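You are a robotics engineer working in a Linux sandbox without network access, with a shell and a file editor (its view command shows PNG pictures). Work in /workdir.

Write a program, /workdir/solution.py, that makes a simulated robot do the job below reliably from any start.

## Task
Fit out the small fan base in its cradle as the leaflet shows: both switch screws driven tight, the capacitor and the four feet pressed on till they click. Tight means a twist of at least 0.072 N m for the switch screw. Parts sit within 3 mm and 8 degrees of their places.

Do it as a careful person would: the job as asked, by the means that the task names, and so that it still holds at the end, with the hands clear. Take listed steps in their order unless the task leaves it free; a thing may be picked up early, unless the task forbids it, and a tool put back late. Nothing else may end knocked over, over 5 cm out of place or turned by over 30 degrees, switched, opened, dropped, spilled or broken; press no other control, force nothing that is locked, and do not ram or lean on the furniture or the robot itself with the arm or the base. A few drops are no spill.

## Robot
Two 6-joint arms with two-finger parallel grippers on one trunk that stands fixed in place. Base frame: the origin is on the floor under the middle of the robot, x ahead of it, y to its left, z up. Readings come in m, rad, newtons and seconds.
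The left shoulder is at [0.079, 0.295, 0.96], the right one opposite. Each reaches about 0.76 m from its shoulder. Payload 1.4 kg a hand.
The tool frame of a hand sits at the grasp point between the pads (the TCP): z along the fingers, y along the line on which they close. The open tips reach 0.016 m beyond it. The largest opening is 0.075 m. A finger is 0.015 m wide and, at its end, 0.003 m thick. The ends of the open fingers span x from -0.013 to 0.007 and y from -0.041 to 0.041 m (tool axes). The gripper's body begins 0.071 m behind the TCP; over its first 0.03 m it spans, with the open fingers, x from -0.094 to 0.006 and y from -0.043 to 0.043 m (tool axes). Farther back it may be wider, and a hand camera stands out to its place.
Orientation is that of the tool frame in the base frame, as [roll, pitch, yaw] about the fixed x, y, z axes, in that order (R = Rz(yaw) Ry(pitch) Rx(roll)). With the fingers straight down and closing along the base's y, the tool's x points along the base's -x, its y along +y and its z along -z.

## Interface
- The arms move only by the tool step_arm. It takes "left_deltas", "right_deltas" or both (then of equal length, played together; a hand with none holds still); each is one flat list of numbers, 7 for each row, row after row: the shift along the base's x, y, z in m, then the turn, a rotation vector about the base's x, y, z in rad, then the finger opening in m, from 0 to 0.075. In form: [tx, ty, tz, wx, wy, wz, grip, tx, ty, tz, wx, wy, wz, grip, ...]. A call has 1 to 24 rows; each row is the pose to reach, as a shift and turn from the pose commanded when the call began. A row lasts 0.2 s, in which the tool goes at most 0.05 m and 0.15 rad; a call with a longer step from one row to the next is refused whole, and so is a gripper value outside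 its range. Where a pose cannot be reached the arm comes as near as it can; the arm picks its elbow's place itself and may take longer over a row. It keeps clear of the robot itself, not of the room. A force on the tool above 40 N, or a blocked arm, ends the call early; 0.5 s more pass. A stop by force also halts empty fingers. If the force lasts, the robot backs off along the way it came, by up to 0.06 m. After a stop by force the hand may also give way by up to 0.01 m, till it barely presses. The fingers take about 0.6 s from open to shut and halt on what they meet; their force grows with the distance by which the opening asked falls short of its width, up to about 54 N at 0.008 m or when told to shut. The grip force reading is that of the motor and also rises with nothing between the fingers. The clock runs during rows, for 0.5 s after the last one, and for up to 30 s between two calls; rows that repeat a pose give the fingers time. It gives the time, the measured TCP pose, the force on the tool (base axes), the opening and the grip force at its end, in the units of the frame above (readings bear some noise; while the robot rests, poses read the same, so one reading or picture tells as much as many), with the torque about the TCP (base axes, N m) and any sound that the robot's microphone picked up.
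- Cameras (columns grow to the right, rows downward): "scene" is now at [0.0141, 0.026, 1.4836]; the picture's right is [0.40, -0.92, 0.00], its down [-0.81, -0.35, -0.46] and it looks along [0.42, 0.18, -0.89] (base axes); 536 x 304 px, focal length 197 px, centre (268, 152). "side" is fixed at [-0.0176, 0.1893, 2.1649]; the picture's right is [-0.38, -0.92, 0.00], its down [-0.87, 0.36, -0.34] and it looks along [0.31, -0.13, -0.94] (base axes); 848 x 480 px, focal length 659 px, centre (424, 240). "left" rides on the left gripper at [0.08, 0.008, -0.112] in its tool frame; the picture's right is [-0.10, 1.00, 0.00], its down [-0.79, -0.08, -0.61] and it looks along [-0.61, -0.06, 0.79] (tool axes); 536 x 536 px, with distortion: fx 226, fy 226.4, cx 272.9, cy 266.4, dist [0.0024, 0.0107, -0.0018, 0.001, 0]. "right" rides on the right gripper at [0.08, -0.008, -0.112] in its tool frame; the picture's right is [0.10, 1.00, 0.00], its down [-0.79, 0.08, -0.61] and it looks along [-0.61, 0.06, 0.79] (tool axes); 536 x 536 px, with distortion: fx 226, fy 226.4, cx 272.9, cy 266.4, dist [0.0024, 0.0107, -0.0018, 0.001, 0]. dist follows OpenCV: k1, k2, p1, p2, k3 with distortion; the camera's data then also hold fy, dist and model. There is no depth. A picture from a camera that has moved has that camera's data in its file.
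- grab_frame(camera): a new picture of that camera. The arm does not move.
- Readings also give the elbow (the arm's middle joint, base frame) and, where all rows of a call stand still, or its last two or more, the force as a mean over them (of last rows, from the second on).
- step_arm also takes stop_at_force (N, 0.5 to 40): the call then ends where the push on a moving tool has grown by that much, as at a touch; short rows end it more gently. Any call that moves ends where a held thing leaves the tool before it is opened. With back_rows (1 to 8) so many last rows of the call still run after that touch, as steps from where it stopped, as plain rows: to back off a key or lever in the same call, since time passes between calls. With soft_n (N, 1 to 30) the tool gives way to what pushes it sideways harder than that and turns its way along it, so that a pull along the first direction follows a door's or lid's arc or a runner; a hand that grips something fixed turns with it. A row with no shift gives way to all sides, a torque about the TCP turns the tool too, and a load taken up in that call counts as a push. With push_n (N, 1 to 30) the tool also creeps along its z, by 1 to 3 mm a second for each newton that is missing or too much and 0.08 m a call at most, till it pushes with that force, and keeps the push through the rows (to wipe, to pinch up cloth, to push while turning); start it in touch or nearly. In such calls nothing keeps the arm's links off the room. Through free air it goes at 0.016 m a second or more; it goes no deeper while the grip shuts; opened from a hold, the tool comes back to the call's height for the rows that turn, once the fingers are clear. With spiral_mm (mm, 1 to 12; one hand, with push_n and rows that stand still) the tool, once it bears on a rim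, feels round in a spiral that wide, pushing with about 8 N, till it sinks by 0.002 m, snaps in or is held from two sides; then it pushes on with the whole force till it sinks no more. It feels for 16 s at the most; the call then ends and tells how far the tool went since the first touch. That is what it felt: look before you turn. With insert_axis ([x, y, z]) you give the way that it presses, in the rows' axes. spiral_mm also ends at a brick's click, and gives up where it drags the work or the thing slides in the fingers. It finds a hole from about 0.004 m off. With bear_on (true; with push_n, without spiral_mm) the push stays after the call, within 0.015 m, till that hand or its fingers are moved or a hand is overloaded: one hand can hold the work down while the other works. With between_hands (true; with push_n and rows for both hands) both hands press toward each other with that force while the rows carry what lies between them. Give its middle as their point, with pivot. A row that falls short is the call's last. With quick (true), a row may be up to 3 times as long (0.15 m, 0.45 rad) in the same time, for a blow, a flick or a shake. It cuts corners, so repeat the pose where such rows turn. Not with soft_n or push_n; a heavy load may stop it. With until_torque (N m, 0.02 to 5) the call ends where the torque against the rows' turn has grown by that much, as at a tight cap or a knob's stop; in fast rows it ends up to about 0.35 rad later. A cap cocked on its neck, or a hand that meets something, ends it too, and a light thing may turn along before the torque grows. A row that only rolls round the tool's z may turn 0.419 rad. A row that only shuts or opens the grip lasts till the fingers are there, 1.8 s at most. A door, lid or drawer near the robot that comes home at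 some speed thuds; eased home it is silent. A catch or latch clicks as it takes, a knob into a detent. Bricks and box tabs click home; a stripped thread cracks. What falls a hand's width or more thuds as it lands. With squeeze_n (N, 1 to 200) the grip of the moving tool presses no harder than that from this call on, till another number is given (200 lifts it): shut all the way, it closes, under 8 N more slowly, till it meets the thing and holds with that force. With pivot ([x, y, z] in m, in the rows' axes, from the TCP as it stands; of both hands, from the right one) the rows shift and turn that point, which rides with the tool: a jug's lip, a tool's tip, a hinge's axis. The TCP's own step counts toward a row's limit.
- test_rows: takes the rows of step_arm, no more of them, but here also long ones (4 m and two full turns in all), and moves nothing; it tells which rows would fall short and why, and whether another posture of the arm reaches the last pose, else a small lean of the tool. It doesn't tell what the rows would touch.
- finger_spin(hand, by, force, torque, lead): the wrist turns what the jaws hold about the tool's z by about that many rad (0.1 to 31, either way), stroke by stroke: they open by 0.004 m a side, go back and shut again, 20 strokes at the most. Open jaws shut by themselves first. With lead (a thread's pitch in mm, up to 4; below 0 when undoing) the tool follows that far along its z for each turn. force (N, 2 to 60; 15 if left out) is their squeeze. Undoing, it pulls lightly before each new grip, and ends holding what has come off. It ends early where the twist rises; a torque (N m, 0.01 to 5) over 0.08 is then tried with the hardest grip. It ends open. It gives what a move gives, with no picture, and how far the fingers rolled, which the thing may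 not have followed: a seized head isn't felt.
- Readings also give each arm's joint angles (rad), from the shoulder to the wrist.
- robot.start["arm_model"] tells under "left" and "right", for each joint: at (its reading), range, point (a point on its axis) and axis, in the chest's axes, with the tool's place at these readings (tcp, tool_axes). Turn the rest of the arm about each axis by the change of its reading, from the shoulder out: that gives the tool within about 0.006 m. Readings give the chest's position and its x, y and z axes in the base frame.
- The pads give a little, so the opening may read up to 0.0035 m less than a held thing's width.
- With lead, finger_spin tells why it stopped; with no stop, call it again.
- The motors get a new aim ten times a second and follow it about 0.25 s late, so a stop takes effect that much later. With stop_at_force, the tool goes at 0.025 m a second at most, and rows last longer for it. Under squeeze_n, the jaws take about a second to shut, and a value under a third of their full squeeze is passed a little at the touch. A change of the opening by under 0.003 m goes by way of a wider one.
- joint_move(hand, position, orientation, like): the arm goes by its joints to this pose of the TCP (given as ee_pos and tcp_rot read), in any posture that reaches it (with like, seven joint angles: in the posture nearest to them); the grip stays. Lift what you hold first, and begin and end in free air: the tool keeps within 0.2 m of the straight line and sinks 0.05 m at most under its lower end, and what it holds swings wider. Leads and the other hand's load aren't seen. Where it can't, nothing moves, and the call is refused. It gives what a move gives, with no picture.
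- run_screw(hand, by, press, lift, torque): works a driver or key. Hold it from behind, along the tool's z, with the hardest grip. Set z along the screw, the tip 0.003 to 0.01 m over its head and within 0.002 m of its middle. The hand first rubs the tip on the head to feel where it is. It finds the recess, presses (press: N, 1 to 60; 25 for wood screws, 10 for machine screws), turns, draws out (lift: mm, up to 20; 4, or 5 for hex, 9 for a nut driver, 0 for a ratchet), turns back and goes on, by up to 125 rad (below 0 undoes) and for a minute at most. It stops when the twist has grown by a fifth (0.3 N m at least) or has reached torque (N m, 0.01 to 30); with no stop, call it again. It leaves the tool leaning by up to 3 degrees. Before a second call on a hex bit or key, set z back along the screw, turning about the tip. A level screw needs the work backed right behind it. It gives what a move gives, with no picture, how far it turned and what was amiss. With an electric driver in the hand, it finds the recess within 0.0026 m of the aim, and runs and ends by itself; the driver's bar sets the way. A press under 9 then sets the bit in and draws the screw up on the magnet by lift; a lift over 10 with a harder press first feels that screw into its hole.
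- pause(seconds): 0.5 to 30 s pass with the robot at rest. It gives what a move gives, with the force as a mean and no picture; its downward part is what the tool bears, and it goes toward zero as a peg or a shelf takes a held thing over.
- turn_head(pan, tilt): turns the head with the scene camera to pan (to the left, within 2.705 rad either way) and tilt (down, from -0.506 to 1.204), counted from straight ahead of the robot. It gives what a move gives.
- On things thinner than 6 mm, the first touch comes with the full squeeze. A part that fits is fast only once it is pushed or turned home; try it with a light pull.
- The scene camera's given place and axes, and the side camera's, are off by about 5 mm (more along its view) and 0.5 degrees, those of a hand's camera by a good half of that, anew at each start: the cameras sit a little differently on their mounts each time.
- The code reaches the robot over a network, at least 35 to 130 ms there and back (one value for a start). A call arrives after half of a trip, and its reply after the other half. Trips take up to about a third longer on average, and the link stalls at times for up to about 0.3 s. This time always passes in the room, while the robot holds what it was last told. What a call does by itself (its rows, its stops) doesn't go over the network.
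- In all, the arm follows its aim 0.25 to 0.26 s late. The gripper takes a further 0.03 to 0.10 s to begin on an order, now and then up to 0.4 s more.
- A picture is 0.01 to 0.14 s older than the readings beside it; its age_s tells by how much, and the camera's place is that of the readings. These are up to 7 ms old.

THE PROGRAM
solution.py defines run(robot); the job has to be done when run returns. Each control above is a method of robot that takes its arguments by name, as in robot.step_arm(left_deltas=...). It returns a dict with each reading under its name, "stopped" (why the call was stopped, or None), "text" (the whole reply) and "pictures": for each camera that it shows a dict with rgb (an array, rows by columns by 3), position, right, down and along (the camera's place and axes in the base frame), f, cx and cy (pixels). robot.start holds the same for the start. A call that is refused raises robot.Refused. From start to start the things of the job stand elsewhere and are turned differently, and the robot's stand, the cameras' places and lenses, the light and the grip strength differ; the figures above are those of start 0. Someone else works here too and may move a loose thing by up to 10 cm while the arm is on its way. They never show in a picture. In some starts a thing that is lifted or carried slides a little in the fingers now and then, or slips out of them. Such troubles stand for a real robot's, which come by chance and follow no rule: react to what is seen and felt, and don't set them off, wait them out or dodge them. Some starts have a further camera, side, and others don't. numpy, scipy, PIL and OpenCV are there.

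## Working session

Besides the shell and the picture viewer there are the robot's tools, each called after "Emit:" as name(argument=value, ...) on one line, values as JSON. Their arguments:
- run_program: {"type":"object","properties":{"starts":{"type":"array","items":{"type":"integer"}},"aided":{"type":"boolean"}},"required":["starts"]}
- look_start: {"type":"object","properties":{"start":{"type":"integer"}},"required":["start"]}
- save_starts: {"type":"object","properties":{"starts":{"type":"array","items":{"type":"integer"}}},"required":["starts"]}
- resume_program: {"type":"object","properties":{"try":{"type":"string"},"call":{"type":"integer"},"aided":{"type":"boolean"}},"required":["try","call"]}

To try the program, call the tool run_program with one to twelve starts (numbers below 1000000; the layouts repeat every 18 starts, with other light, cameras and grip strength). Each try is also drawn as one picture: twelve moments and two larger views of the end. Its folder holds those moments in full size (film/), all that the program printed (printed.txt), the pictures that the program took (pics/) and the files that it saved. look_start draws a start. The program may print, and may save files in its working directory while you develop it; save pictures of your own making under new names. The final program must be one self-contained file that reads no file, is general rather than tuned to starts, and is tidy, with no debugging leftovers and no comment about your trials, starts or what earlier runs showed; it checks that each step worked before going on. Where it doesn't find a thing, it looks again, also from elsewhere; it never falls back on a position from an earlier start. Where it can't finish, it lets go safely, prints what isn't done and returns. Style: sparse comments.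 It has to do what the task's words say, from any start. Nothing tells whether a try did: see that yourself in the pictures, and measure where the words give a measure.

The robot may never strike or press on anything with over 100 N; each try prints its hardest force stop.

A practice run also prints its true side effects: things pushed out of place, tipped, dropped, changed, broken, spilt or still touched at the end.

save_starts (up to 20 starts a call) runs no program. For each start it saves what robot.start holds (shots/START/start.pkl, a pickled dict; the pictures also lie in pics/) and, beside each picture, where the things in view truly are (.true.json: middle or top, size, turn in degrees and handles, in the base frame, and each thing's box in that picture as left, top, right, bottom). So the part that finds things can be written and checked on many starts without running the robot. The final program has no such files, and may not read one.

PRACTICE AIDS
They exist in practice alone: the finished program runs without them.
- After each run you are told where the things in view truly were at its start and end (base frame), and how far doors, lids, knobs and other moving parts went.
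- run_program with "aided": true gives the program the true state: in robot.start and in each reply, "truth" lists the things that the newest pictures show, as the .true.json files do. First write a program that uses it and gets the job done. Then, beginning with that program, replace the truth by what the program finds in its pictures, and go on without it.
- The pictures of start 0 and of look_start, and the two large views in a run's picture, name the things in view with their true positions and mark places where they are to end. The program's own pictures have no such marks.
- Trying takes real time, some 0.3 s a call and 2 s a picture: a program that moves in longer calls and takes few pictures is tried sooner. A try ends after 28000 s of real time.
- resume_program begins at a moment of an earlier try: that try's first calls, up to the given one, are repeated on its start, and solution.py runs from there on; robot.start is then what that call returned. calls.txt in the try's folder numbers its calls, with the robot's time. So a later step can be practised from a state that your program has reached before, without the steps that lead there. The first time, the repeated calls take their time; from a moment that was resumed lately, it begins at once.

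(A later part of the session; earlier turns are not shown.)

```bash
cd /workdir; sed -n 1,330p src/handle.py
```

```text
# ---------------------------------------------------------------- taking, carrying and fitting

def nearest_turn(kind, T, like):
    """Of the poses that look the same as T the one nearest to another."""
    if kind.round:
        x = T[:3, :3].T @ like[:3, 0]
        return T @ flat(0, 0, 0, math.atan2(x[1], x[0]))
    return max((T @ turn for turn in kind.turns), key=lambda S: np.trace(S[:3, :3].T @ like[:3, :3]))


def best_fit(view, shape, starts, stiff, prior, reaches=(4, 3, 2, 1.5, 1.5)):
    return max((fit_edges(shape, T, [view], stiff, reaches, prior) for T in starts), key=lambda fit: fit.score)


def unhide(view, T):
    view.hiders = [h for h in view.hiders if h[1] is not T]


def shows(view, shape, T):
    """The share of the shape's edges that the picture could show."""
    return len(view.visible(shape, T)) / max(1, len(shape.seen(apply(inv(T), view.T[:3, 3]))))


def presence(view, thing, T):
    """The share of the thing's outline in the picture that is filled with its colour."""
    mask = paint(view, np.zeros(view.odd.shape, np.uint8), thing.shape, T)
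    y, x = np.nonzero(cv2.erode(mask, np.ones((3, 3))))
    y, x = y[::1 + len(y) // 300], x[::1 + len(y) // 300]
    ok = ~view.hidden(view.on_level(np.c_[x, y], apply(T, thing.kind.middle)[2])) if len(x) else np.zeros(0, bool)
    return np.mean((view.odd[y, x] & np.isin(view.colour[y, x], FAMILY[thing.kind.colour]))[ok]) if ok.sum() > 8 else 0.0


def refit(view, thing, prior, spread=()):
    """Fits of a lying thing from starts spread across the line of sight. Without the base in view, the camera's height is in doubt."""
    ray, doubt = unit(thing.at - view.T[:3, 3]), np.array([0.003, 0.003, 0.001 if view.share > 0.6 else 0.002])
    if thing.name == 'screw':
        glint, middle = Glint(view, thing.at, 0.009), pose(None, thing.at)
        turns = (0, -0.15, 0.15, -0.3, 0.3) if len(spread) and thing.rest == 1 else (0,)
        return [glint.match(middle @ flat(0, 0, 0, turn) @ inv(middle) @ thing.T, doubt) for turn in turns]
    side = unit(np.cross(ray, EZ))
    up = np.cross(side, ray)
    starts = [shifted(thing.T, u * side + v * doubt ** 2 * up / (doubt ** 2 @ up ** 2)) for u, v in ((0, 0), *spread)]
    return [fit_edges(thing.shape, T, [view], lying(thing.kind, prior, 0.003, 0.1, doubt[2]), (4, 3, 2, 1.5, 1.5), prior) for T in starts]


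def adopt(view, thing, T):
    """A thing on the bench stays at its height, so the rest is the hand's error."""
    sink = pose(None, EZ * (thing.at - apply(T, thing.kind.middle))[2] * (thing.name != 'plate'))
    thing.T, view.arm.fix = sink @ T, sink @ view.arm.fix


def confirm(bench, view, thing):
    """Correct the thing's pose by a close picture. False: it is not there. None: its place does not show."""
    unhide(view, thing.T)
    if shows(view, thing.shape, thing.T) < (0.25 if thing.name == 'plate' else 0.5):
        return None
    fits = refit(view, thing, thing.T, [*COMPASS[::4] * 0.0025, *COMPASS[1::2] * 0.004])
    if thing.name == 'screw':
        fit = max(fits, key=lambda fit: fit.score)
        ahead = lead(screw_ways([view], apply(fit.T, thing.kind.middle)), fit.T)
        there = fit.share > 0.5 and ahead > -12
        say('confirm screw', 'share %.2f lead %.1f base %.2f' % (fit.share, ahead, view.share), (fit.T - thing.T)[:3, 3] * 1e3, pic=(view, thing.shape, fit.T))
    else:
        sort_colours(bench, view)
        fit, filled = max(((fit, presence(view, thing, fit.T)) for fit in fits), key=lambda f: f[0].score / max(f[0].count, 20) + f[1])
        say('confirm', thing.name, 'share %.2f presence %.2f base %.2f' % (fit.share, filled, view.share), (fit.T - thing.T)[:3, 3] * 1e3, pic=(view, thing.shape, fit.T))
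        there = fit.share > 0.6 and filled > 0.2 or fit.share > 0.35 and filled > 0.55
        if there and fit.share < 0.8 and len(thing.kind.rests) > 1:
            T, at, thing.T = thing.T, thing.at, None
            there = not any(s.rest != thing.rest and math.dist(s.at, at) < 0.02 and s.score > 0.3 and s.share > fit.share + 0.15
                            for s in study(bench, view, [thing.name]))
            thing.T = T
    if there:
        adopt(view, thing, fit.T)
    return bool(there)


def leeway(R, shift, turn):
    """Weights for Arm.settle: what the tool may be off by along and about these axes (mm, mrad)."""
    return block_diag(R.T, R.T) / (np.r_[np.ones(3) * shift, np.ones(3) * turn] * 1e-3)[:, None]


def upright_axes(tool):
    """Axes with z up and y along the line on which the fingers close."""
    return flat(0, 0, 0, math.atan2(-tool[0, 1], tool[1, 1]))[:3, :3]


def finger_room(bench, arm, tools, gap, but):
    return bench.room(arm, tools, hand_balls(round(gap / MM), arm.side), but=but, alone=True)


def way_out(bench, arm, tool, balls, but=None):
    """The direction, in the plane of the pads, in which the hand best backs off from the pose."""
    def merit(d):
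        tools = np.array([shifted(tool, d * s) for s in (0.006, 0.012, 0.02, 0.03, 0.045, 0.06)])
        room = np.minimum(0.012, bench.room(arm, tools, balls, but=but, alone=True))
        return room.mean() + room.min() + 0.003 * d[2] - 0.001 * d @ tool[:3, 2] - 0.02 * np.mean(arm.reach(tools)[1] < 0)

    ways = [tool[:3, :3] @ (math.sin(a), 0, -math.cos(a)) for a in np.radians(np.arange(-90, 91, 10))]
    return max([d for d in ways if d[2] > 0.6] or [EZ], key=merit)


def back_off(bench, arm, but=None, least=0.03):
    """Leave a tight place, until there is room to travel."""
    tool = arm.tool()
    back = way_out(bench, arm, tool, arm.balls(), but)
    path = []
    for s in (0.005, 0.013, 0.02, 0.03, 0.045, 0.06, 0.08):
        q, room = arm.solve(shifted(tool, back * s))
        path.append(q if room > 0 else bench.raised(arm, arm.q, s))
        if s >= least and bench.room(arm, arm.tool(path[-1]), alone=True)[0] > 0.015:
            break
    arm.follow(path, pace=0.5)


def take(bench, move, thing):
    """True if the hand has the thing; if not, the thing's place is known anew."""
    arm, first = move.arm, thing.T
    grip = inv(thing.T) @ move.take
    slack = next((s for s in (0.024, 0.02, 0.016, 0.012) if finger_room(bench, arm, move.take, move.width + s, thing)[0] > 0.004), move.slack)
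    gap = min(move.width + slack, OPEN)
    back = way_out(bench, arm, move.take, hand_balls(round(gap / MM), arm.side), thing)
    above = max(0.006, (apply(thing.T, thing.shape.hull)[:, 2].max() + 0.004 - apply(move.take, (0, 0, 0.016))[2]) / back[2])

    def at(distance):
        return shifted(thing.T @ grip, back * distance)

    def room(*distances):
        return finger_room(bench, arm, [at(s) for s in distances], gap, thing).min()

    def watched(distance):
        view = bench.look(arm)
        unhide(view, thing.T)
        fit, seen = refit(view, thing, first)[0], shows(view, thing.shape, thing.T)
        if fit.share < 0.4 and seen > 0.5 and thing.name != 'screw':
            other = max(refit(view, thing, first, [*COMPASS[::2] * 0.003, *COMPASS[::4] * 0.006]), key=lambda fit: fit.score)
            fit = other if other.share > 0.7 else fit
        if fit.share > 0.5 and fit.count > 12 and seen > 0.25:
            adopt(view, thing, fit.T)
        return at(distance)

    stops = [0, above, above + 0.018]
    while room(stops[-1]) < 0.012 and len(stops) < 7 and arm.reach(at(stops[-1] + 0.015))[1] > 0:
        stops.append(stops[-1] + 0.015)
    thing.misses.append((arm.name, grip[:3, :3]))
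    if not bench.travel(arm, arm.solve(at(stops[-1]))[0], gap):
        return False
    view = bench.look(arm)
    there = confirm(bench, view, thing)
    if there is None:
        view = bench.look_at(arm, thing.at, 0.15 + thing.shape.ball[3], show=thing.skin)
        there = view is not None and confirm(bench, view, thing)
        if there is not False:
            if not bench.travel(arm, arm.solve(at(stops[-1]))[0]):
                return False
            bench.look(arm)
    if there is False:
        recover(bench, thing, thing.at, [view] if view else [])
        return False
    if arm.reach(at(0))[1] < 0 or room(0) < move.room - 0.002:
        say('grip no longer fits')
        thing.misses.pop()
        return False
    axes = upright_axes(move.take)
    for near, far in reversed(list(zip(stops, stops[1:]))):
        tight = min(room(near, (near + far) / 2) + 0.002, 1 if near else slack / 2) / MM
        if tight < 7 and arm.reach(at(far))[1] > 0:
            arm.settle(lambda: watched(far), leeway(axes, (max(1.2, tight / 2.5), max(1.0, tight / 3.5), 4), 30), tries=6)
        arm.follow([arm.solve(at(s))[0] for s in ((near + far) / 2, near + 0.001)], pace=0.3)
    off = arm.settle(lambda: watched(0), leeway(axes, np.array([1.3, 1.0, 1]) * thing.kind.ease, (35, 70, 40)), tries=10)
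    slip = untwist(inv(at(0)) @ arm.tool())
    if off < 3 + move.rough:
        arm.fingers(0)
    say('take', thing.name, arm.name, 'q2 %.2f slack %.0f room %.0f off %.1f' % (arm.q[2], slack * 1e3, tight, off), slip * 1e3,
        'gap %.1f of %.1f' % (arm.gap * 1e3, move.width * 1e3), pic=(SPY.view, thing.shape, thing.T))
    if not (0.003 if move.rough else move.width - 0.005) < arm.gap < move.width + 0.002:
        arm.fingers(gap)
        arm.follow([arm.solve(at(s))[0] for s in stops[1:]], pace=0.4)
        return False
    thing.origin = [] if move.rough else [(thing.rest, thing.T)]
    thing.held, thing.T, thing.width, arm.load = inv(move.G @ twist(slip * (1, 0, 1, 0, 1, 0))), None, min(move.width, arm.gap + 0.003), thing
    thing.misses.pop()
    back_off(bench, arm)
    thing.gripped = arm.q, thing.held
    if move.rough:
        gauge_pinched(bench.look(arm))
    elif not gauge(bench.look(arm)) and not thing.doubted:
        move.put, move.rough, thing.doubted = None, True, True
    return True


def in_hand(thing, shifts, turns):
    """How firmly the pads fix the held thing's pose, for fit_edges: the ways it may shift and how far it may turn, in the tool's axes."""
    loose = block_diag(np.eye(3) * 0.0003 ** 2 + sum(np.outer(s, s) for s in shifts), np.diag(np.square(turns)))
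    A = adjoint(pose(None, (0, 0, -0.01)) @ thing.held)
    stiff = A.T @ np.linalg.inv(loose) @ A
    stiff[5, 5] += 1e6 * thing.kind.round
    return stiff


def gauge(view):
    """See how the hand holds what it has taken. Along the line of sight, the grip itself tells more than the picture."""
    thing, P = view.arm.load, view.load
    unhide(view, P)
    across = unit(np.cross(EY, thing.held[:3, 3] - view.arm.lens[:3, 3]))
    shifts, doubt = ((0,), 0.0005) if thing.name == 'screw' else ((0, -2, 2, -4, 4), 0.0015)
    starts = [view.tool @ shifted(thing.held, across * s * MM) for s in shifts]
    stiff = in_hand(thing, (across * doubt, EY * 0.0005), (0.02, 0.008 + 0.3 * thing.shape.ball[3] * (not thing.kind.round), 0.02 + 0.2 * thing.kind.round))
    fit = best_fit(view, thing.shape, starts, stiff, P, (2, 1.5, 1.5) if thing.name == 'screw' else (4, 3, 2, 1.5, 1.5))
    say('gauge', 'share %.2f n %d base %.2f' % (fit.share, fit.count, view.share), untwist(inv(view.tool) @ fit.T @ inv(thing.held)) * 1e3, pic=(view, thing.shape, fit.T))
    if fit.share < 0.55:
        pivot, stiff = pose(None, apply(thing.held, thing.kind.middle)), in_hand(thing, (EX * 0.002, EZ * 0.002), (0.02, 0.15, 0.05))
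        starts = [view.tool @ pivot @ pose(rot(EY * a)) @ inv(pivot) @ thing.held for a in (-0.9, -0.6, -0.3, 0.3, 0.6, 0.9)]
        other = best_fit(view, thing.shape, starts, stiff, None, (5, 4, 3, 2, 1.5, 1.5))
        say(' regauge', 'share %.2f n %d' % (other.share, other.count), untwist(inv(view.tool) @ other.T @ inv(thing.held)) * 1e3)
        fit = other if other.share > max(0.65, fit.share + 0.25) else fit
    if fit.share > 0.45:
        thing.held = inv(view.tool) @ fit.T
    return fit.share > 0.45


def gauge_pinched(view):
    """A nipped thing has either stayed as it lay or turned to lie flat between the pads."""
    thing, pivot = view.arm.load, pose(None, (0, 0, 0.012))
    unhide(view, view.load)
    y = thing.held[1, :3]
    axis = thing.held[:3, :3] @ unit(y * ((1, 1, 0) if thing.kind.round and abs(y[2]) < 0.7 else abs(y) == abs(y).max()))
    turn = unit(np.cross(axis, EY)) * math.acos(min(1, axis[1]))
    starts = [pivot @ pose(rot(turn * s)) @ inv(pivot) @ thing.held for s in (1, 0.5, 0)]
    stiff = in_hand(thing, np.eye(3) * 0.0015, (0.08, 0.08, 0.08))
    fit = max((fit_edges(thing.shape, view.tool @ T, [view], stiff, (5, 4, 3, 2, 1.5, 1.5)) for T in starts), key=lambda fit: fit.score)
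    say('gauge pinched', 'share %.2f n %d' % (fit.share, fit.count), 'turn', turn * 1e3, untwist(inv(view.tool) @ fit.T @ inv(thing.held)) * 1e3, pic=(view, thing.shape, fit.T))
    thing.held = inv(view.tool) @ fit.T if fit.share > 0.45 else starts[0]


def watch_load(view):
    """Follow the load if it has clearly slid or swung in the pads."""
    thing, P = view.arm.load, view.load
    unhide(view, P)
    still = fit_edges(thing.shape, P, [view], [1e-4] * 3 + [2e-3] * 3, (1.5, 1.5))
    if still.count > 40 and still.share < 0.7:
        down, pivot = -unit(view.tool[2, :3] * (1, 0, 1)), pose(None, (0, 0, 0.01))
        starts = [shifted(thing.held, down * s * MM) for s in (0, -3, 3, -6, 6)]
        starts += [pivot @ pose(rot(EY * a * min(0.15, 0.004 / thing.shape.ball[3]))) @ inv(pivot) @ thing.held for a in (-1, 1, -2, 2)]
        stiff = in_hand(thing, (down * 0.0025, EX * 0.0008, EZ * 0.0008), (0.02, 0.08, 0.02))
        fit = best_fit(view, thing.shape, [view.tool @ T for T in starts], stiff, P)
        if fit.share > max(0.75, still.share + 0.3):
            say('SLID', 'share %.2f was %.2f n %d' % (fit.share, still.share, fit.count), untwist(inv(view.tool) @ fit.T @ inv(thing.held)) * 1e3, pic=(view, thing.shape, fit.T))
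            thing.held = inv(view.tool) @ fit.T
    return view


def release(bench, arm, relax=True):
    thing = arm.load
    if relax:
        arm.shake([arm.q], [0.6] * 2)
    thing.T, thing.held, arm.load = arm.tool() @ thing.held, None, None
    slack = next((s for s in (0.016, 0.012, 0.008) if finger_room(bench, arm, arm.tool(), thing.width + s, thing)[0] > 0.0015), 0.005)
    arm.fingers(thing.width + slack)
    back_off(bench, arm, thing)


def set_down(bench, arm, goal, rest):
    thing = arm.load

    def tool(height=0.0):
        return shifted(goal, EZ * height) @ inv(thing.held)

    if not bench.travel(arm, arm.solve(tool(0.025))[0]):
        return False
    arm.follow([arm.solve(tool(0.006))[0]], pace=0.3)
    watch_load(bench.look(arm))
    arm.settle(lambda: tool(0.004), leeway(np.eye(3), (4, 4, 2), (20, 20, 60)), tries=6)
    for _ in range(3):
        before = arm.tool()[2, 3]
        arm.dip(0.005)
        bears = before - arm.tool()[2, 3] < 0.002
        if bears and before < tool(0.005)[2, 3]:
            break
    off = (arm.tool() - tool())[:3, 3]
    if np.linalg.norm(off[:2]) > 0.015 or off[2] > (0.02 if bears else 0.008):
        say('not set down', off * 1e3)
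        back_off(bench, arm)
        return False
    release(bench, arm)
    thing.T, thing.rest, thing.misses = shifted(goal, off * (1, 1, 0)), rest, []
    say('set down', off * 1e3, thing.at, tru(thing.name.split()[-1], thing.at))
    return True


def aim(arm, goal, tip, hover, shift, lean, spin, tries):
    """Hold the tool so that lowering it by the shoulder brings it to the goal; tip is the point that counts."""
    lever = arm.tool()[:3, :3] @ tip
    moved = np.block([[np.eye(3), np.cross(lever, np.eye(3))], [np.zeros((3, 3)), np.eye(3)]])
    arc = moved @ arm.chain.jacobian(arm.q)[:, 1]
    along = np.eye(6) - np.outer(arc / arc[2] * (1, 1, 0, 1, 1, 1), np.eye(6)[2])
    return arm.settle(goal, leeway(np.eye(3), (shift, shift, 2), (lean, lean, spin)) @ along @ moved, np.eye(6)[2] * hover / 0.002, tries)


def press(arm, tip, forces):
    """Push down harder and harder; True at a click."""
    before = arm.clicks
    for force in forces:
        arm.dip(0.001, force, tip)
        say(' push', force, arm.clicks - before)
        if arm.clicks > before:
            return True
    return False


class Fitting:
    """Brings the thing that an arm holds into its seat, which it may be let go above by drop. It is lowered on an arc,
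    which passes over the seat's middle at the level. ASIDES: where to try in turn, along and across the line of sight."""
    ASIDES = [(0, 0), (1.1, 0), (-1.1, 0), (0.5, 0.9), (2.3, -0.4), (0, 0), (-0.5, -0.9), (1.5, 0.4), (-2.3, 0.4), (3.3, 0), (1, -1.4), (-1, 1.4), (-3.3, 0)]

    def __init__(self, bench, arm, seat, goal, drop):
        self.bench, self.arm, self.thing, self.seat, self.goal, self.drop = bench, arm, arm.load, seat, goal, drop
        self.aside, self.touches, self.jams, self.level = np.zeros(3), 0, 0, seat.depth - 0.0015 * (seat.name == 'screw')

    def tool(self, height):
        return shifted(self.goal, EZ * height + self.aside) @ inv(self.thing.held)

    def at(self, height):
        return self.arm.solve(self.tool(height))[0]

    @property
    def error(self):
        return (self.arm.tool() @ self.thing.held - self.goal)[:3, 3]
```

```bash
cd /workdir; sed -n 330,630p src/handle.py
```

```text
        return (self.arm.tool() @ self.thing.held - self.goal)[:3, 3]

    @property
    def tip(self):
        return self.thing.held[:3, 3]

    def see(self):
        watch_load(self.bench.look(self.arm))
        return self.error[2]

    def watched(self, height):
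        self.see()
        return self.tool(height)

    def learn(self):
        """The camera tells little about the distance to the thing; the height at which it bears beside its seat does."""
        ray = unit(self.tip - self.arm.lens[:3, 3])
        loose = np.outer(ray, ray) * (4 if self.thing.kind.round else 2) / (1 + 4 * self.touches) + np.diag([0.1, 0, 0.1])
        up = self.arm.tool()[2, :3]
        self.thing.held = shifted(self.thing.held, loose @ up / (up @ loose @ up + 0.3) * np.clip(self.seat.depth - self.error[2], -0.005, 0.005))
        self.touches += 1

    def lift(self):
        self.arm.follow([self.at(h) for h in np.linspace(self.error[2], self.seat.depth + 0.005, 3)[1:]], pace=0.3)

    def feel(self):
        """Set a stem down beside its hole on purpose, to learn where its end is."""
        arm, seat, side = self.arm, self.seat, upright_axes(self.tool(0))[:, 1] * 0.004
        self.aside = max((side, -side), key=lambda d: self.bench.room(arm, shifted(self.tool(seat.depth), d), arm.balls()[:-len(self.thing.shape.skin)], alone=True)[0])
        aim(arm, lambda: self.watched(seat.depth), self.tip, 0.004, 1.0, 30, 90, 5)
        height = self.error[2]
        for depth in (height - seat.depth + 0.001, 0.003, 0.003):
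            arm.dip(depth)
            before, height = height, self.see()
            say_fit(self, ' feel')
            if before - height < 0.0008:
                self.touches = 0
                self.learn()
                break
        self.lift()
        self.aside = np.zeros(3)

    def slide_in(self):
        """A plate that rests on the rim with one edge is pushed downhill, till that edge drops."""
        for _ in range(4):
            if not 0.0005 < self.error[2] < self.seat.depth + 0.001:
                break
            downhill = unit(((self.arm.tool() @ self.thing.held)[:3, 2] / 6 - self.error) * (1, 1, 0))
            self.arm.shake([self.arm.q], [0.9] * 4, downhill * 3 - EZ * 2.5, self.tip)
            self.see()
            say_fit(self, ' slid')
        return self.error[2]

    def enter(self):
        arm, seat, size = self.arm, self.seat, self.thing.shape.ball[3]
        hover = seat.depth + 0.0035 - self.level
        off = aim(arm, lambda: self.watched(self.level), self.tip, hover, seat.fine, min(30, 1.2 / size), 90 if self.thing.kind.round else min(25, 0.6 / size), 8)
        say(' aim %.1f q2 %.2f' % (off, arm.q[2]), self.error * 1e3, 'aside', self.aside[:2] * 1e3)
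        if off > 3:
            return False
        low = max(seat.depth - 0.006, self.drop - 0.001, -0.002)
        arm.dip(self.error[2] - low)
        height = self.see()
        say_fit(self, ' dip')
        if height > seat.depth + 0.002:
            arm.dip(height - low, 1.5, self.tip)
            height = self.see()
            say_fit(self, ' dip again')
        level = height
        for turn, force in enumerate(np.array([2.5, 4, 6]) * seat.push):
            if height < self.drop + seat.near or turn and height > seat.depth - 0.002:
                break
            arm.shake([arm.q, self.at(max(self.drop - 0.001, height - 0.005))], [0.9] * 4, -EZ * force, self.tip)
            height = self.see()
            say_fit(self, ' shaken')
        if seat.name == 'plate':
            height = self.slide_in()
        if height < self.drop + seat.near:
            return True
        say_fit(self, ' stuck')
        if abs(height - level) < 0.0015 and level > seat.depth - (0.0015 if self.touches else 0.003):
            self.learn()
        self.level = (self.level + np.clip(height, seat.depth - 0.005, seat.depth)) / 2
        self.jams += height < seat.depth - 0.005
        return self.jams > 1 and not seat.clicks

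    def press(self):
        """True if the part is as good as home; a slanting finger may bear on something just before the click."""
        return press(self.arm, self.tip, (6, 10, 14)) or self.see() < 0.003

    def come_over(self):
        arm, seat = self.arm, self.seat
        heights = seat.depth + np.array([0.02, 0.03, 0.045, 0.06])
        high = next((h for h in heights if self.bench.room(arm, self.tool(h), alone=True)[0] > 0.012), heights[-1])
        if not self.bench.travel(arm, self.bench.raised(arm, self.at(seat.depth), high - seat.depth)):
            return False
        self.see()
        if self.bench.room(arm, self.tool(seat.depth + 0.008), alone=True)[0] < 0.006:
            arm.settle(lambda: self.watched(high), leeway(np.eye(3), (1.5, 1.5, 6), 30), tries=4)
        arm.follow([self.at(h) for h in np.linspace(high, seat.depth + 0.006, 4)[1:]], pace=0.3)
        return True

    def run(self):
        arm, seat, clicks = self.arm, self.seat, self.arm.clicks
        for attempt, (along, across) in enumerate(self.ASIDES):
            if attempt == 5:
                back_off(self.bench, arm)
                posture, held = self.thing.gripped
                if self.bench.travel(arm, posture):
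                    last, self.thing.held = self.thing.held, held
                    if not gauge(self.bench.look(arm)):
                        self.thing.held = last
            if attempt in (0, 5):
                self.aside = np.zeros(3)
                if not self.come_over():
                    return False
                if self.thing.kind.round:
                    self.feel()
            sight = unit(self.tool(0)[:3, :3] @ (self.tip - arm.lens[:3, 3]) * (1, 1, 0))
            self.aside = (sight * along + np.cross(EZ, sight) * across) * MM * (1 if self.thing.kind.round else 0.7)
            entered = self.enter()
            if (arm.clicks > clicks or entered and self.press()) if seat.clicks else entered:
                say('IN', self.thing.name, 'attempt', attempt)
                return True
            self.lift()
        back_off(self.bench, arm)
        return False


def push_home(bench, thing, forces):
    """Press on the thing's top with the tips of the shut fingers. True at a click."""
    top, G = EZ * thing.shape.hull[:, 2].max(), []
    for yaw, lean in itertools.product(np.arange(0, 2 * math.pi / len(thing.kind.turns), math.pi / 12), np.radians(np.arange(-50, 51, 10))):
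        R = rot(EZ * yaw) @ rot(EY * lean) @ DOWN
        G.append(pose(R, top - R @ (0.00575 if R[2, 0] < -0.01 else -0.0043 if R[2, 0] > 0.01 else 0.0007, 0, 0.016)))
    options = [(arm, *grip_costs(bench, arm, thing, thing.T, 0, (np.array(G), np.zeros(len(G))))) for arm in bench.arms]
    arm, cost, tools = min(options, key=lambda o: o[1].min())
    if not np.isfinite(cost.min()):
        return False
    tool = tools[cost.argmin()]
    tip = apply(inv(tool) @ thing.T, top)
    say('push home', thing.name, arm.name, 'cost %.1f tilt %.0f' % (cost.min(), math.degrees(math.acos(min(1, -tool[2, 2])))))

    def watched():
        bench.look(arm)
        return tool

    bench.park(arm.partner)
    if not bench.travel(arm, bench.raised(arm, arm.solve(tool)[0], 0.03), 0):
        return False
    arm.follow([arm.solve(shifted(watched(), EZ * 0.01))[0]], pace=0.3)
    clicks = arm.clicks
    if aim(arm, watched, tip, 0.007, 1.3, 50, 150, 5) < 3:
        arm.dip((arm.tool() - tool)[2, 3] + 0.001)
        if arm.clicks == clicks:
            press(arm, tip, forces)
        say(' pushed', (arm.tool() - tool)[:3, 3] * 1e3, arm.clicks - clicks)
    back_off(bench, arm, thing)
    return arm.clicks > clicks


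def sits(view, thing):
    """Whether the picture shows the thing down in its seat. A shiny screw's height does not show; it has been felt."""
    unhide(view, thing.T)
    stiff = [0.0006, 0.0006, 0.004, 0.04, 0.04, 0.001 if thing.kind.round else 0.03]
    fit = best_fit(view, thing.shape, [shifted(thing.T, EZ * h * MM) for h in (0, 3, 6, 9, 12)], stiff, thing.T)
    say('check', thing.name, 'share %.2f n %d base %.2f' % (fit.share, fit.count, view.share), untwist(inv(thing.T) @ fit.T) * 1e3, tru_in(None, thing, thing.T), pic=(view, thing.shape, fit.T))
    low = (fit.T - thing.T)[2, 3] < 0.0025 and fit.T[2, 2] > math.cos(0.09)
    return fit.share > 0.6 and fit.count > 20 and (low or thing.name == 'screw')


def near_seat(views, thing):
    """The pose of a thing that has stayed on or near its seat, by these pictures together; None if it does not show there."""
    lean, pivot = min(0.45, 0.008 / thing.shape.ball[3]), pose(None, thing.kind.middle)
    ways = [(np.zeros(2), np.zeros(2))] + [(d * 0.003, d[::-1] * (-s, s)) for d in COMPASS[::2] for s in (0, lean)]
    starts = [thing.T @ pivot @ pose(rot((*turn, 0)), (*shift, h * MM)) @ inv(pivot) for shift, turn in ways for h in (0, 5, 10)]
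    stiff = [0.003, 0.003, 0.005, 0.2, 0.2, 0.001 if thing.kind.round else 0.15]
    fit = max((fit_edges(thing.shape, T, views, stiff, (4, 3, 2, 1.5, 1.5)) for T in starts), key=lambda fit: fit.score)
    say('near seat', thing.name, 'share %.2f n %d' % (fit.share, fit.count), untwist(inv(thing.T) @ fit.T) * 1e3, pic=[(view, thing.shape, fit.T) for view in views])
    return fit.T if fit.share > 0.55 and fit.count > 20 * len(views) else None


def check_seat(bench, arm, thing):
    """True if the thing sits. One that stands proud is pushed down; one that lies amiss is found anew."""
    if sits(bench.look(arm), thing):
        return True
    seat, at = thing.T, thing.at
    for last in (False, True):
        views = []
        for spin in (None, 1.1, -1.1):
            view = glance(bench, at, 0.14 + thing.shape.ball[3], show=thing.skin, spin=spin) if len(views) < 2 else None
            if view is not None:
                if sits(view, thing):
                    return True
                views.append(view)
        T = near_seat(views, thing) if views else None
        if T is None:
            try:
                recover(bench, thing, at, views)
            except Missing:
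                thing.T = seat
            return math.dist(thing.at, at) < 0.002
        shift, turn = apply(T, thing.kind.middle) - at, np.linalg.norm(rotvec(T[:3, :3] @ seat[:3, :3].T))
        if np.linalg.norm(shift) < 0.0025 and turn < 0.1 or thing.name == 'screw' and np.linalg.norm(shift[:2]) < 0.0045:
            return True
        if last or thing.name == 'screw' or np.linalg.norm(shift[:2]) > 0.003 or turn > 0.2:
            thing.T, thing.rest = T, 0
            return False
        push_home(bench, thing, (3, 6))


def insert(bench, arm, seat):
    thing, clicks = arm.load, arm.clicks
    cost, tools, drop = seat_costs(bench, arm, thing, seat, (inv(thing.held)[None], np.array([thing.width])), -0.003)
    if not np.isfinite(cost[0]):
        say('held badly')
        return False
    goal = shifted(tools[0] @ thing.held, -EZ * drop[0])
    if not Fitting(bench, arm, seat, goal, drop[0]).run():
        seat.misses.append((arm.name, thing.held[:3, :3].T))
        return False
    release(bench, arm, relax=not seat.clicks)
    thing.T, seat.thing = nearest_turn(thing.kind, bench.base @ seat.T, goal), thing
    if seat.clicks:
        seat.fast = arm.clicks > clicks or any(push_home(bench, thing, (6, 10, 14, 18)) for _ in range(2))
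    thing.fitted = seat.fast or check_seat(bench, arm, thing)
    return thing.fitted


def put_aside(bench, arm):
    """Lay the load down wherever the hand can, at need tilted as it is held. True if it is known how it lies then."""
    thing, options = arm.load, []
    bench.park(arm.partner)
    grips = inv(thing.held)[None], np.array([thing.width])
    rests = list(enumerate(thing.kind.rests + [thing.kind.resting((arm.tool() @ thing.held)[:3, :3])]))[thing.name == 'driver':]
    for index, T in spare_places(bench, thing, rests):
        cost, tools = grip_costs(bench, arm, thing, T, 0.009, grips, -0.001)
        options.append((cost[0] + 3 * (index > 0) + 12 * (index == rests[-1][0]), tools[0], index))
    for cost, tool, index in sorted(options, key=lambda o: o[0])[:12:3] + [(0, T @ grips[0][0], index) for index, T in thing.origin]:
        if np.isfinite(cost) and set_down(bench, arm, tool @ thing.held, index):
            return index < rests[-1][0]
    raise Trouble('there is no place to lay down the ' + thing.name)


def carry_out(bench, thing, move, seat=None):
    """Make the move and cope with what goes amiss. True if the thing has been taken."""
    arm = move.arm
    say('move', thing.name, arm.name, 'cost %.1f' % move.cost, 'tilt %.0f' % math.degrees(math.acos(min(1, -move.take[2, 2]))), move.rest, move.drop, 'rough' * move.rough)
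    bench.park(arm.partner)
    try:
        if not take(bench, move, thing):
            return False
        if move.put is not None and move.rest is None:
            seat.done = insert(bench, arm, seat)
        elif move.put is not None and arm.reach(move.put @ inv(move.G) @ inv(thing.held))[1] > 0:
            set_down(bench, arm, move.put @ inv(move.G), move.rest)
        if arm.load and (not put_aside(bench, arm) or move.rough):
            recover(bench, thing, thing.at)
    except Dropped:
        look_for_dropped(bench, arm)
    except Missing:
        return False
    return True


def look_for_dropped(bench, arm):
    say('DROPPED')
    thing, near = arm.load, arm.tool()[:3, 3]
    thing.held = arm.load = None
    back_off(bench, arm)
    with contextlib.suppress(Missing):
        recover(bench, thing, near)


def fit_part(bench, seat):
    for _ in range(10):
        bench.mind_time()
        seek_lost(bench, [seat])
        carry_out(bench, *choose(bench, seat), seat)
        if seat.done:
            return
    raise Trouble('the %s does not go in' % seat.name)


def bring_feet_round(bench):
    """Fetch the feet that the hands could no longer get at once the plate is on."""
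    ghosts = [Thing(seat.name, bench.base @ seat.T, 0) for seat in SEATS if seat.name in ('plate', 'foot')]
    for foot in [t for t in bench.things if t.name == 'foot']:
        for _ in range(4):
            seek_lost(bench, SEATS[12:])
            for arm in bench.arms:
                arm.fix = np.eye(4)
            bench.things += ghosts
            cost = min(grip_costs(bench, arm, foot, foot.T, 0.009)[0].min() for arm in bench.arms)
            del bench.things[-len(ghosts):]
            move = any_move(bench, foot) if cost > 6 else None
            if move is None or move.cost > cost - 1.5 or carry_out(bench, foot, move):
                break
```

```bash
cd /workdir; cat src/rake.py; cat tmp/lg.sh; cat tmp/ed.py; cat tmp/st.py; ls runs 2>/dev/null | tail -30; ls
```

```text
# ---------------------------------------------------------------- raking far parts within reach

# the far end of the switch's flange; z runs up the switch and x points away from the hand
BLADE = pose(np.c_[-EZ, EX, -EY], (0, 0.069, 0.0015))


def grip_cost(bench, thing):
    return min((grip_costs(bench, arm, thing, thing.T, 0.009)[0] + thing.kind.grips[2]).min() for arm in bench.arms)


class Slope:
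    """How far a part has to slide from each place, round the other things, to where it is easily gripped."""
    STEP, LOW, CELLS = 0.005, np.array([-0.2, -0.3, 0.004]), (76, 120, 1)

    def __init__(self, bench, thing):
        self.thing, self.back = thing, inv(bench.base)
        size = thing.shape.ball[3] if thing.kind.round else 0.8 * np.linalg.norm(thing.skin[:, :2] - thing.at[:2], axis=1).max()
        grid = apply(bench.base, np.indices(self.CELLS).reshape(3, -1).T * self.STEP + self.LOW)
        room = [shape.depth(apply(inv(T), grid + EZ * z)) - 0.006 * (shape in (SCREW, FOOT))
                for shape, T in bench.solids() if T is not thing.T and shape is not SWITCH for z in (0, 0.01)]
        self.room = np.minimum(np.min(room, 0), bench.clutter.distance(grid)).reshape(self.CELLS[:2]) - size
        away = np.min([np.linalg.norm(grid[:, :2] - arm.root[:2], axis=1) for arm in bench.arms], 0).reshape(self.room.shape)
        wall = beyond_wall(apply(self.back, grid)).reshape(self.room.shape) - size
        toll = self.STEP * (1 + 1.5 * np.clip(1 - self.room / 0.012, 0, 9) ** 2 + 30 * np.maximum(0, away - 0.68) + 30 * np.maximum(0, 0.035 - wall))
        self.way = 8 * (np.maximum(0, away - 0.54) + np.maximum(0, 0.04 - wall) + np.maximum(0, 0.015 - self.room))
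        for _ in range(90):
            self.way = np.minimum.reduce([self.way] + [ndimage.minimum_filter(self.way, footprint=near) + toll * length for near, length in
                                                       ((ndimage.generate_binary_structure(2, 1), 1), (np.ones((3, 3)), 1.4))])
        self.left = self.read(self.way, [thing.at])[0]

    def read(self, field, pts):
        return ndimage.map_coordinates(field, ((apply(self.back, pts) - self.LOW) / self.STEP).T[:2], order=1, mode='nearest')

    def ways(self):
        """Straight slides that help: the direction, the lengths that are free, and what is left after each."""
        at, lengths = self.thing.at, np.arange(0, 0.051 if self.thing.kind.round else 0.071, 0.01)
        for angle in np.arange(24) * math.pi / 12:
            line = at + np.outer(lengths, (math.cos(angle), math.sin(angle), 0))
            room, left = self.read(self.room, line), self.read(self.way, line)
            n = np.cumprod(room > min(0, room[0] - 0.002)).sum()
            if left[:n].min() < left[0] - 0.006:
                n = left[:n].argmin() + 1
                yield angle, lengths[:n], left[:n] - left[0]


class Stroke:
    """The blade is let down at the start, and goes along the way: over the gap to the thing, and then on by the length."""

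    def __init__(self, cost, thing, start, way, gap, length):
        self.cost, self.thing, self.start, self.way, self.gap, self.length = cost, thing, start, way, gap, length


def best_stroke(bench, arm, held, slope):
    """The best way to push or pull the part with the switch held so; None if there is none."""
    thing, switch = slope.thing, next(t for t in bench.things if t.shape is SWITCH)
    G, best, hull = inv(held @ BLADE), None, apply(thing.T, thing.shape.hull)
    pts = apply(held, SWITCH.skin)
    balls = np.vstack([hand_balls(27, arm.side), np.c_[pts, np.zeros(len(pts))]])
    saved, switch.T = switch.T, None
    for angle, lengths, gains in slope.ways():
        way, starts, costs, gaps = np.array([math.cos(angle), math.sin(angle), 0]), [], [], []
        for pulled, skew, lean, aside in itertools.product((0, 1), np.radians(np.arange(-60, 61, 15)), (-0.45, -0.3, -0.15, 0, 0.07, 0.15), (0, -0.005, 0.005)):
            turn = flat(0, 0, 0, angle + skew + math.pi * pulled)
            ahead = turn[:3, 0] * (1 - 2 * pulled)
            behind = np.max((thing.at - hull) @ ahead + (hull[:, 2] - TABLE) * np.maximum(0, lean * (2 * pulled - 1)))
            gap = 0.007 + 0.013 * (pulled and hull[:, 2].max() > TABLE + 0.02)
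            at = np.r_[thing.at[:2], TABLE] + turn[:3, 1] * aside - (ahead + way) / (1 + ahead @ way) * behind - way * gap
            starts.append(pose(turn[:3, :3] @ rot(-EY * lean), at))
            costs.append((skew / 0.45) ** 2 + (lean / 0.4) ** 2 + (aside / 0.006) ** 2)
            gaps.append(gap)
        starts, costs, gaps = np.array(starts), np.array(costs), np.array(gaps)
        # the way down, and then along, a little above the bench
        moves = np.array([[EZ * 0.045, EZ * 0.022, EZ * 0.006] + [EZ * 0.006 + way * (gap + s) for s in lengths] for gap in gaps])
        tools = np.repeat((starts @ G)[:, None], moves.shape[1], 1)
        tools[..., :3, 3] += moves
        q, spare = arm.reach(tools.reshape(-1, 4, 4))
        ok = np.cumprod(spare.reshape(tools.shape[:2]) > 0.04, 1) > 0
        ok[~ok[:, 4]] = False
        room = np.zeros(ok.shape)
        for k in range(ok.shape[1]):
            if ok[:, k].any():
                room[ok[:, k], k] = bench.room(arm, tools[ok[:, k], k], balls, but=thing if k > 2 else None, alone=True)
                ok[:, k:] &= room[:, k:k + 1] > 0.002
        tight = np.maximum.accumulate(3 * np.maximum(0, 1 - room / 0.006) ** 2 + 6 * np.maximum(0, 0.85 - q[:, 2].reshape(ok.shape)) ** 2, 1)
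        total = np.where(ok[:, 3:] & (gains < -0.006), costs[:, None] + tight[:, 3:] + np.maximum(gains, -0.08) * 100, np.inf)
        k, n = np.unravel_index(total.argmin(), total.shape)
        if total[k, n] < (best.cost if best else np.inf):
            best = Stroke(total[k, n], thing, starts[k], way, gaps[k], lengths[n])
    switch.T = saved
    return best


def rake(bench, arm, stroke):
    """Make the stroke, and find the part again."""
    switch, thing, way = arm.load, stroke.thing, stroke.way

    def tool(height, along=0.0):
        return shifted(stroke.start, EZ * height + way * along) @ inv(switch.held @ BLADE)

    def tip():
        return (switch.held @ BLADE)[:3, 3]

    def blade():
        watch_load(bench.look(arm))
        return apply(arm.tool(), tip()) - stroke.start[:3, 3]

    def watched(height):
        blade()
        return tool(height)

    bench.park(arm.partner)
    if not bench.travel(arm, arm.solve(tool(0.045))[0]):
        return
    arm.follow([arm.solve(watched(0.035))[0]], pace=0.3)
    aim(arm, lambda: watched(0.028), tip(), 0.004, 2.5, 60, 100, 5)
    arm.follow([arm.solve(tool(0.01))[0]], pace=0.3)
    aim(arm, lambda: watched(0), tip(), 0.006, 2.5, 60, 100, 5)
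    arm.dip(blade()[2] + 0.001)
    stops = np.linspace(0, stroke.gap + stroke.length, int((stroke.gap + stroke.length) / 0.02) + 2)
    pull, at = way * 0.5 - EZ * 0.8, blade()
    say_blade(' down', at, way, thing, True)
    for start, stop in zip(stops, stops[1:]):
        arm.shake([arm.solve(tool(0, s))[0] for s in (start, stop, stop)], [0.9] * 8, pull, tip())
        at = blade()
        say_blade(' draw', at, way, thing, False)
        pull -= np.clip(60 * (at - way * stop), -0.4, 0.4) * (1, 1, at[2] > 0.002)
    clear = arm.solve(shifted(arm.tool(), EZ * 0.006 - way * 0.005))[0]
    arm.follow([clear, bench.raised(arm, clear, 0.02), bench.raised(arm, clear, 0.04)], pace=0.3)
    recover(bench, thing, thing.at + way * (at @ way - stroke.gap))
    say('raked', thing.name, thing.rest, apply(inv(bench.base), thing.at)[:2] * 1e3, thing.at, tru(thing.name.split()[-1], thing.at))


def fetch_rake(bench, arm, switch, costs):
    """True if the hand gets the switch by a grip that serves for raking."""
    goals = [(costs if other is arm else costs + np.inf, [None] * len(costs), np.zeros(len(costs))) for other in bench.arms]
    for _ in range(6):
        seek_lost(bench, SEATS[4:5])
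        move = next_move(bench, switch, goals)
        if move is None and not switch.rest and np.isfinite(grip_cost(bench, switch)):
            break
        if move is None or move.rest is not None:
            carry_out(bench, switch, move or any_move(bench, switch))
        else:
            bench.park(arm.partner)
            if take(bench, move, switch):
                return True
    return False


def gather(bench, seats):
    """Draw the parts for these seats to where a hand can grip them, if none can where they lie. The switch serves as a rake."""
    switch = next(t for t in bench.things if t.shape is SWITCH)
    if switch.fitted:
        return
    G, _, own = switch.kind.grips
    B = inv(BLADE) @ G
    costs = {slant: np.where((B[:, 2, 3] > 0.1) & (B[:, 1, 1] > 0.9) & (B[:, 0, 2] > 0), ((B[:, 2, 2] + slant) / 0.1) ** 2, np.inf) for slant in (0.23, 0.48)}
    usual, holder, slant = {slant: inv(G[(cost + own).argmin()]) for slant, cost in costs.items()}, None, None
    far = [t for t in bench.things if t is not switch and not t.fitted and any(t.name == seat.name for seat in SEATS)]
    tries, able = dict.fromkeys(far, 0), list(bench.arms)

    def strokes(things):
        for slope, arm, other in itertools.product([Slope(bench, t) for t in things], able, costs):
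            ready = arm is holder and other == slant
            stroke = best_stroke(bench, arm, switch.held if ready else usual[other], slope)
            if stroke:
                yield stroke.cost + 3 * (not ready) + 3 * other + 10 * slope.left, arm, other, ready, stroke

    for _ in range(30):
        bench.mind_time()
        seek_lost(bench, [*seats, SEATS[4]])
        for arm in bench.arms:
            arm.fix = np.eye(4)
        far = [t for t in far if t.T is not None and tries[t] < 14 and grip_cost(bench, t) > (5 if tries[t] else 7)]
        due = [t for t in far if any(t.name == seat.name for seat in seats)]
        options = due and (list(strokes(due)) or list(strokes([t for t in far if t not in due])))
        if not options:
            break
        _, arm, slant, ready, stroke = min(options, key=lambda option: option[0])
        say('stroke', stroke.thing.name, arm.name, 'cost %.1f slant %.2f way %.0f length %.0f' % (stroke.cost, slant, math.degrees(wrap(math.atan2(*stroke.way[1::-1]) - yaw_of(bench.base))), stroke.length * 1e3), [t.name for t in far])
        tries[stroke.thing] += 1
        try:
            if ready:
                rake(bench, arm, stroke)
            else:
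                lay_down(bench, holder)
                if not fetch_rake(bench, arm, switch, costs[slant]):
                    able.remove(arm)
        except Dropped:
            look_for_dropped(bench, next(arm for arm in bench.arms if arm.load))
        except Missing:
            lay_down(bench, next((arm for arm in bench.arms if arm.load), None))
        holder = next((arm for arm in bench.arms if arm.load), None)
    lay_down(bench, holder)


def lay_down(bench, arm):
    thing = arm and arm.load
    if thing and not put_aside(bench, arm):
        recover(bench, thing, thing.at)
#!/bin/bash
# batch start first last pattern
cut -c1-${W:-140} runs/$1_start$2/log.txt | awk -v a=$3 -v b=$4 '$1+0>=a && $1+0<=b' | grep -E "${5:-.}" | grep -v CHECKPOINT | sed -E 's/ base [0-9.]+//; s/  +/ /g; s/^([0-9]+) [0-9]+s/\1/; s/\[ /[/g; s/ \]/]/g'
def sub(f,a,b,n=1):
    f='/workdir/src/'+f+'.py' if '/' not in f else f
    s=open(f).read();assert s.count(a)>=1,(f,a);open(f,'w').write(s.replace(a,b) if n==0 else s.replace(a,b,n))
def redef(f,start,end,new):
    """replace from the text start up to (not including) the text end"""
    f='/workdir/src/'+f+'.py';s=open(f).read();i=s.index(start);j=s.index(end,i+1) if end else len(s);open(f,'w').write(s[:i]+new+s[j:])
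import sys,glob,os
__name__='x'
for f in 'kin shape see parts hand kinds arm world find plan handle rake screw job devlog'.split():
    if os.path.exists(f'/workdir/src/{f}.py'): exec(open(f'/workdir/src/{f}.py').read())
def state(run,tag):
    return thaw(None,pickle.load(open(glob.glob(f'/workdir/runs/{run}/state_{tag}.pkl')[0],'rb')))
def log(run): return pickle.load(open(glob.glob(f'/workdir/runs/{run}/log.pkl')[0],'rb'))
034_start133
034_start134
034_start135
034_start136
034_start137
035_start138
035_start139
035_start140
035_start141
035_start142
035_start143
035_start144
035_start148
035_start150
035_start151
035_start153
035_start154
036_start153
037_start160
037_start161
037_start163
037_start164
037_start165
037_start166
037_start167
037_start169
037_start170
037_start171
037_start172
037_start175
bak
build.sh
pics
resume.sh
runs
shots
solution.py
src
src_v1
start0
strip.py
tmp
```

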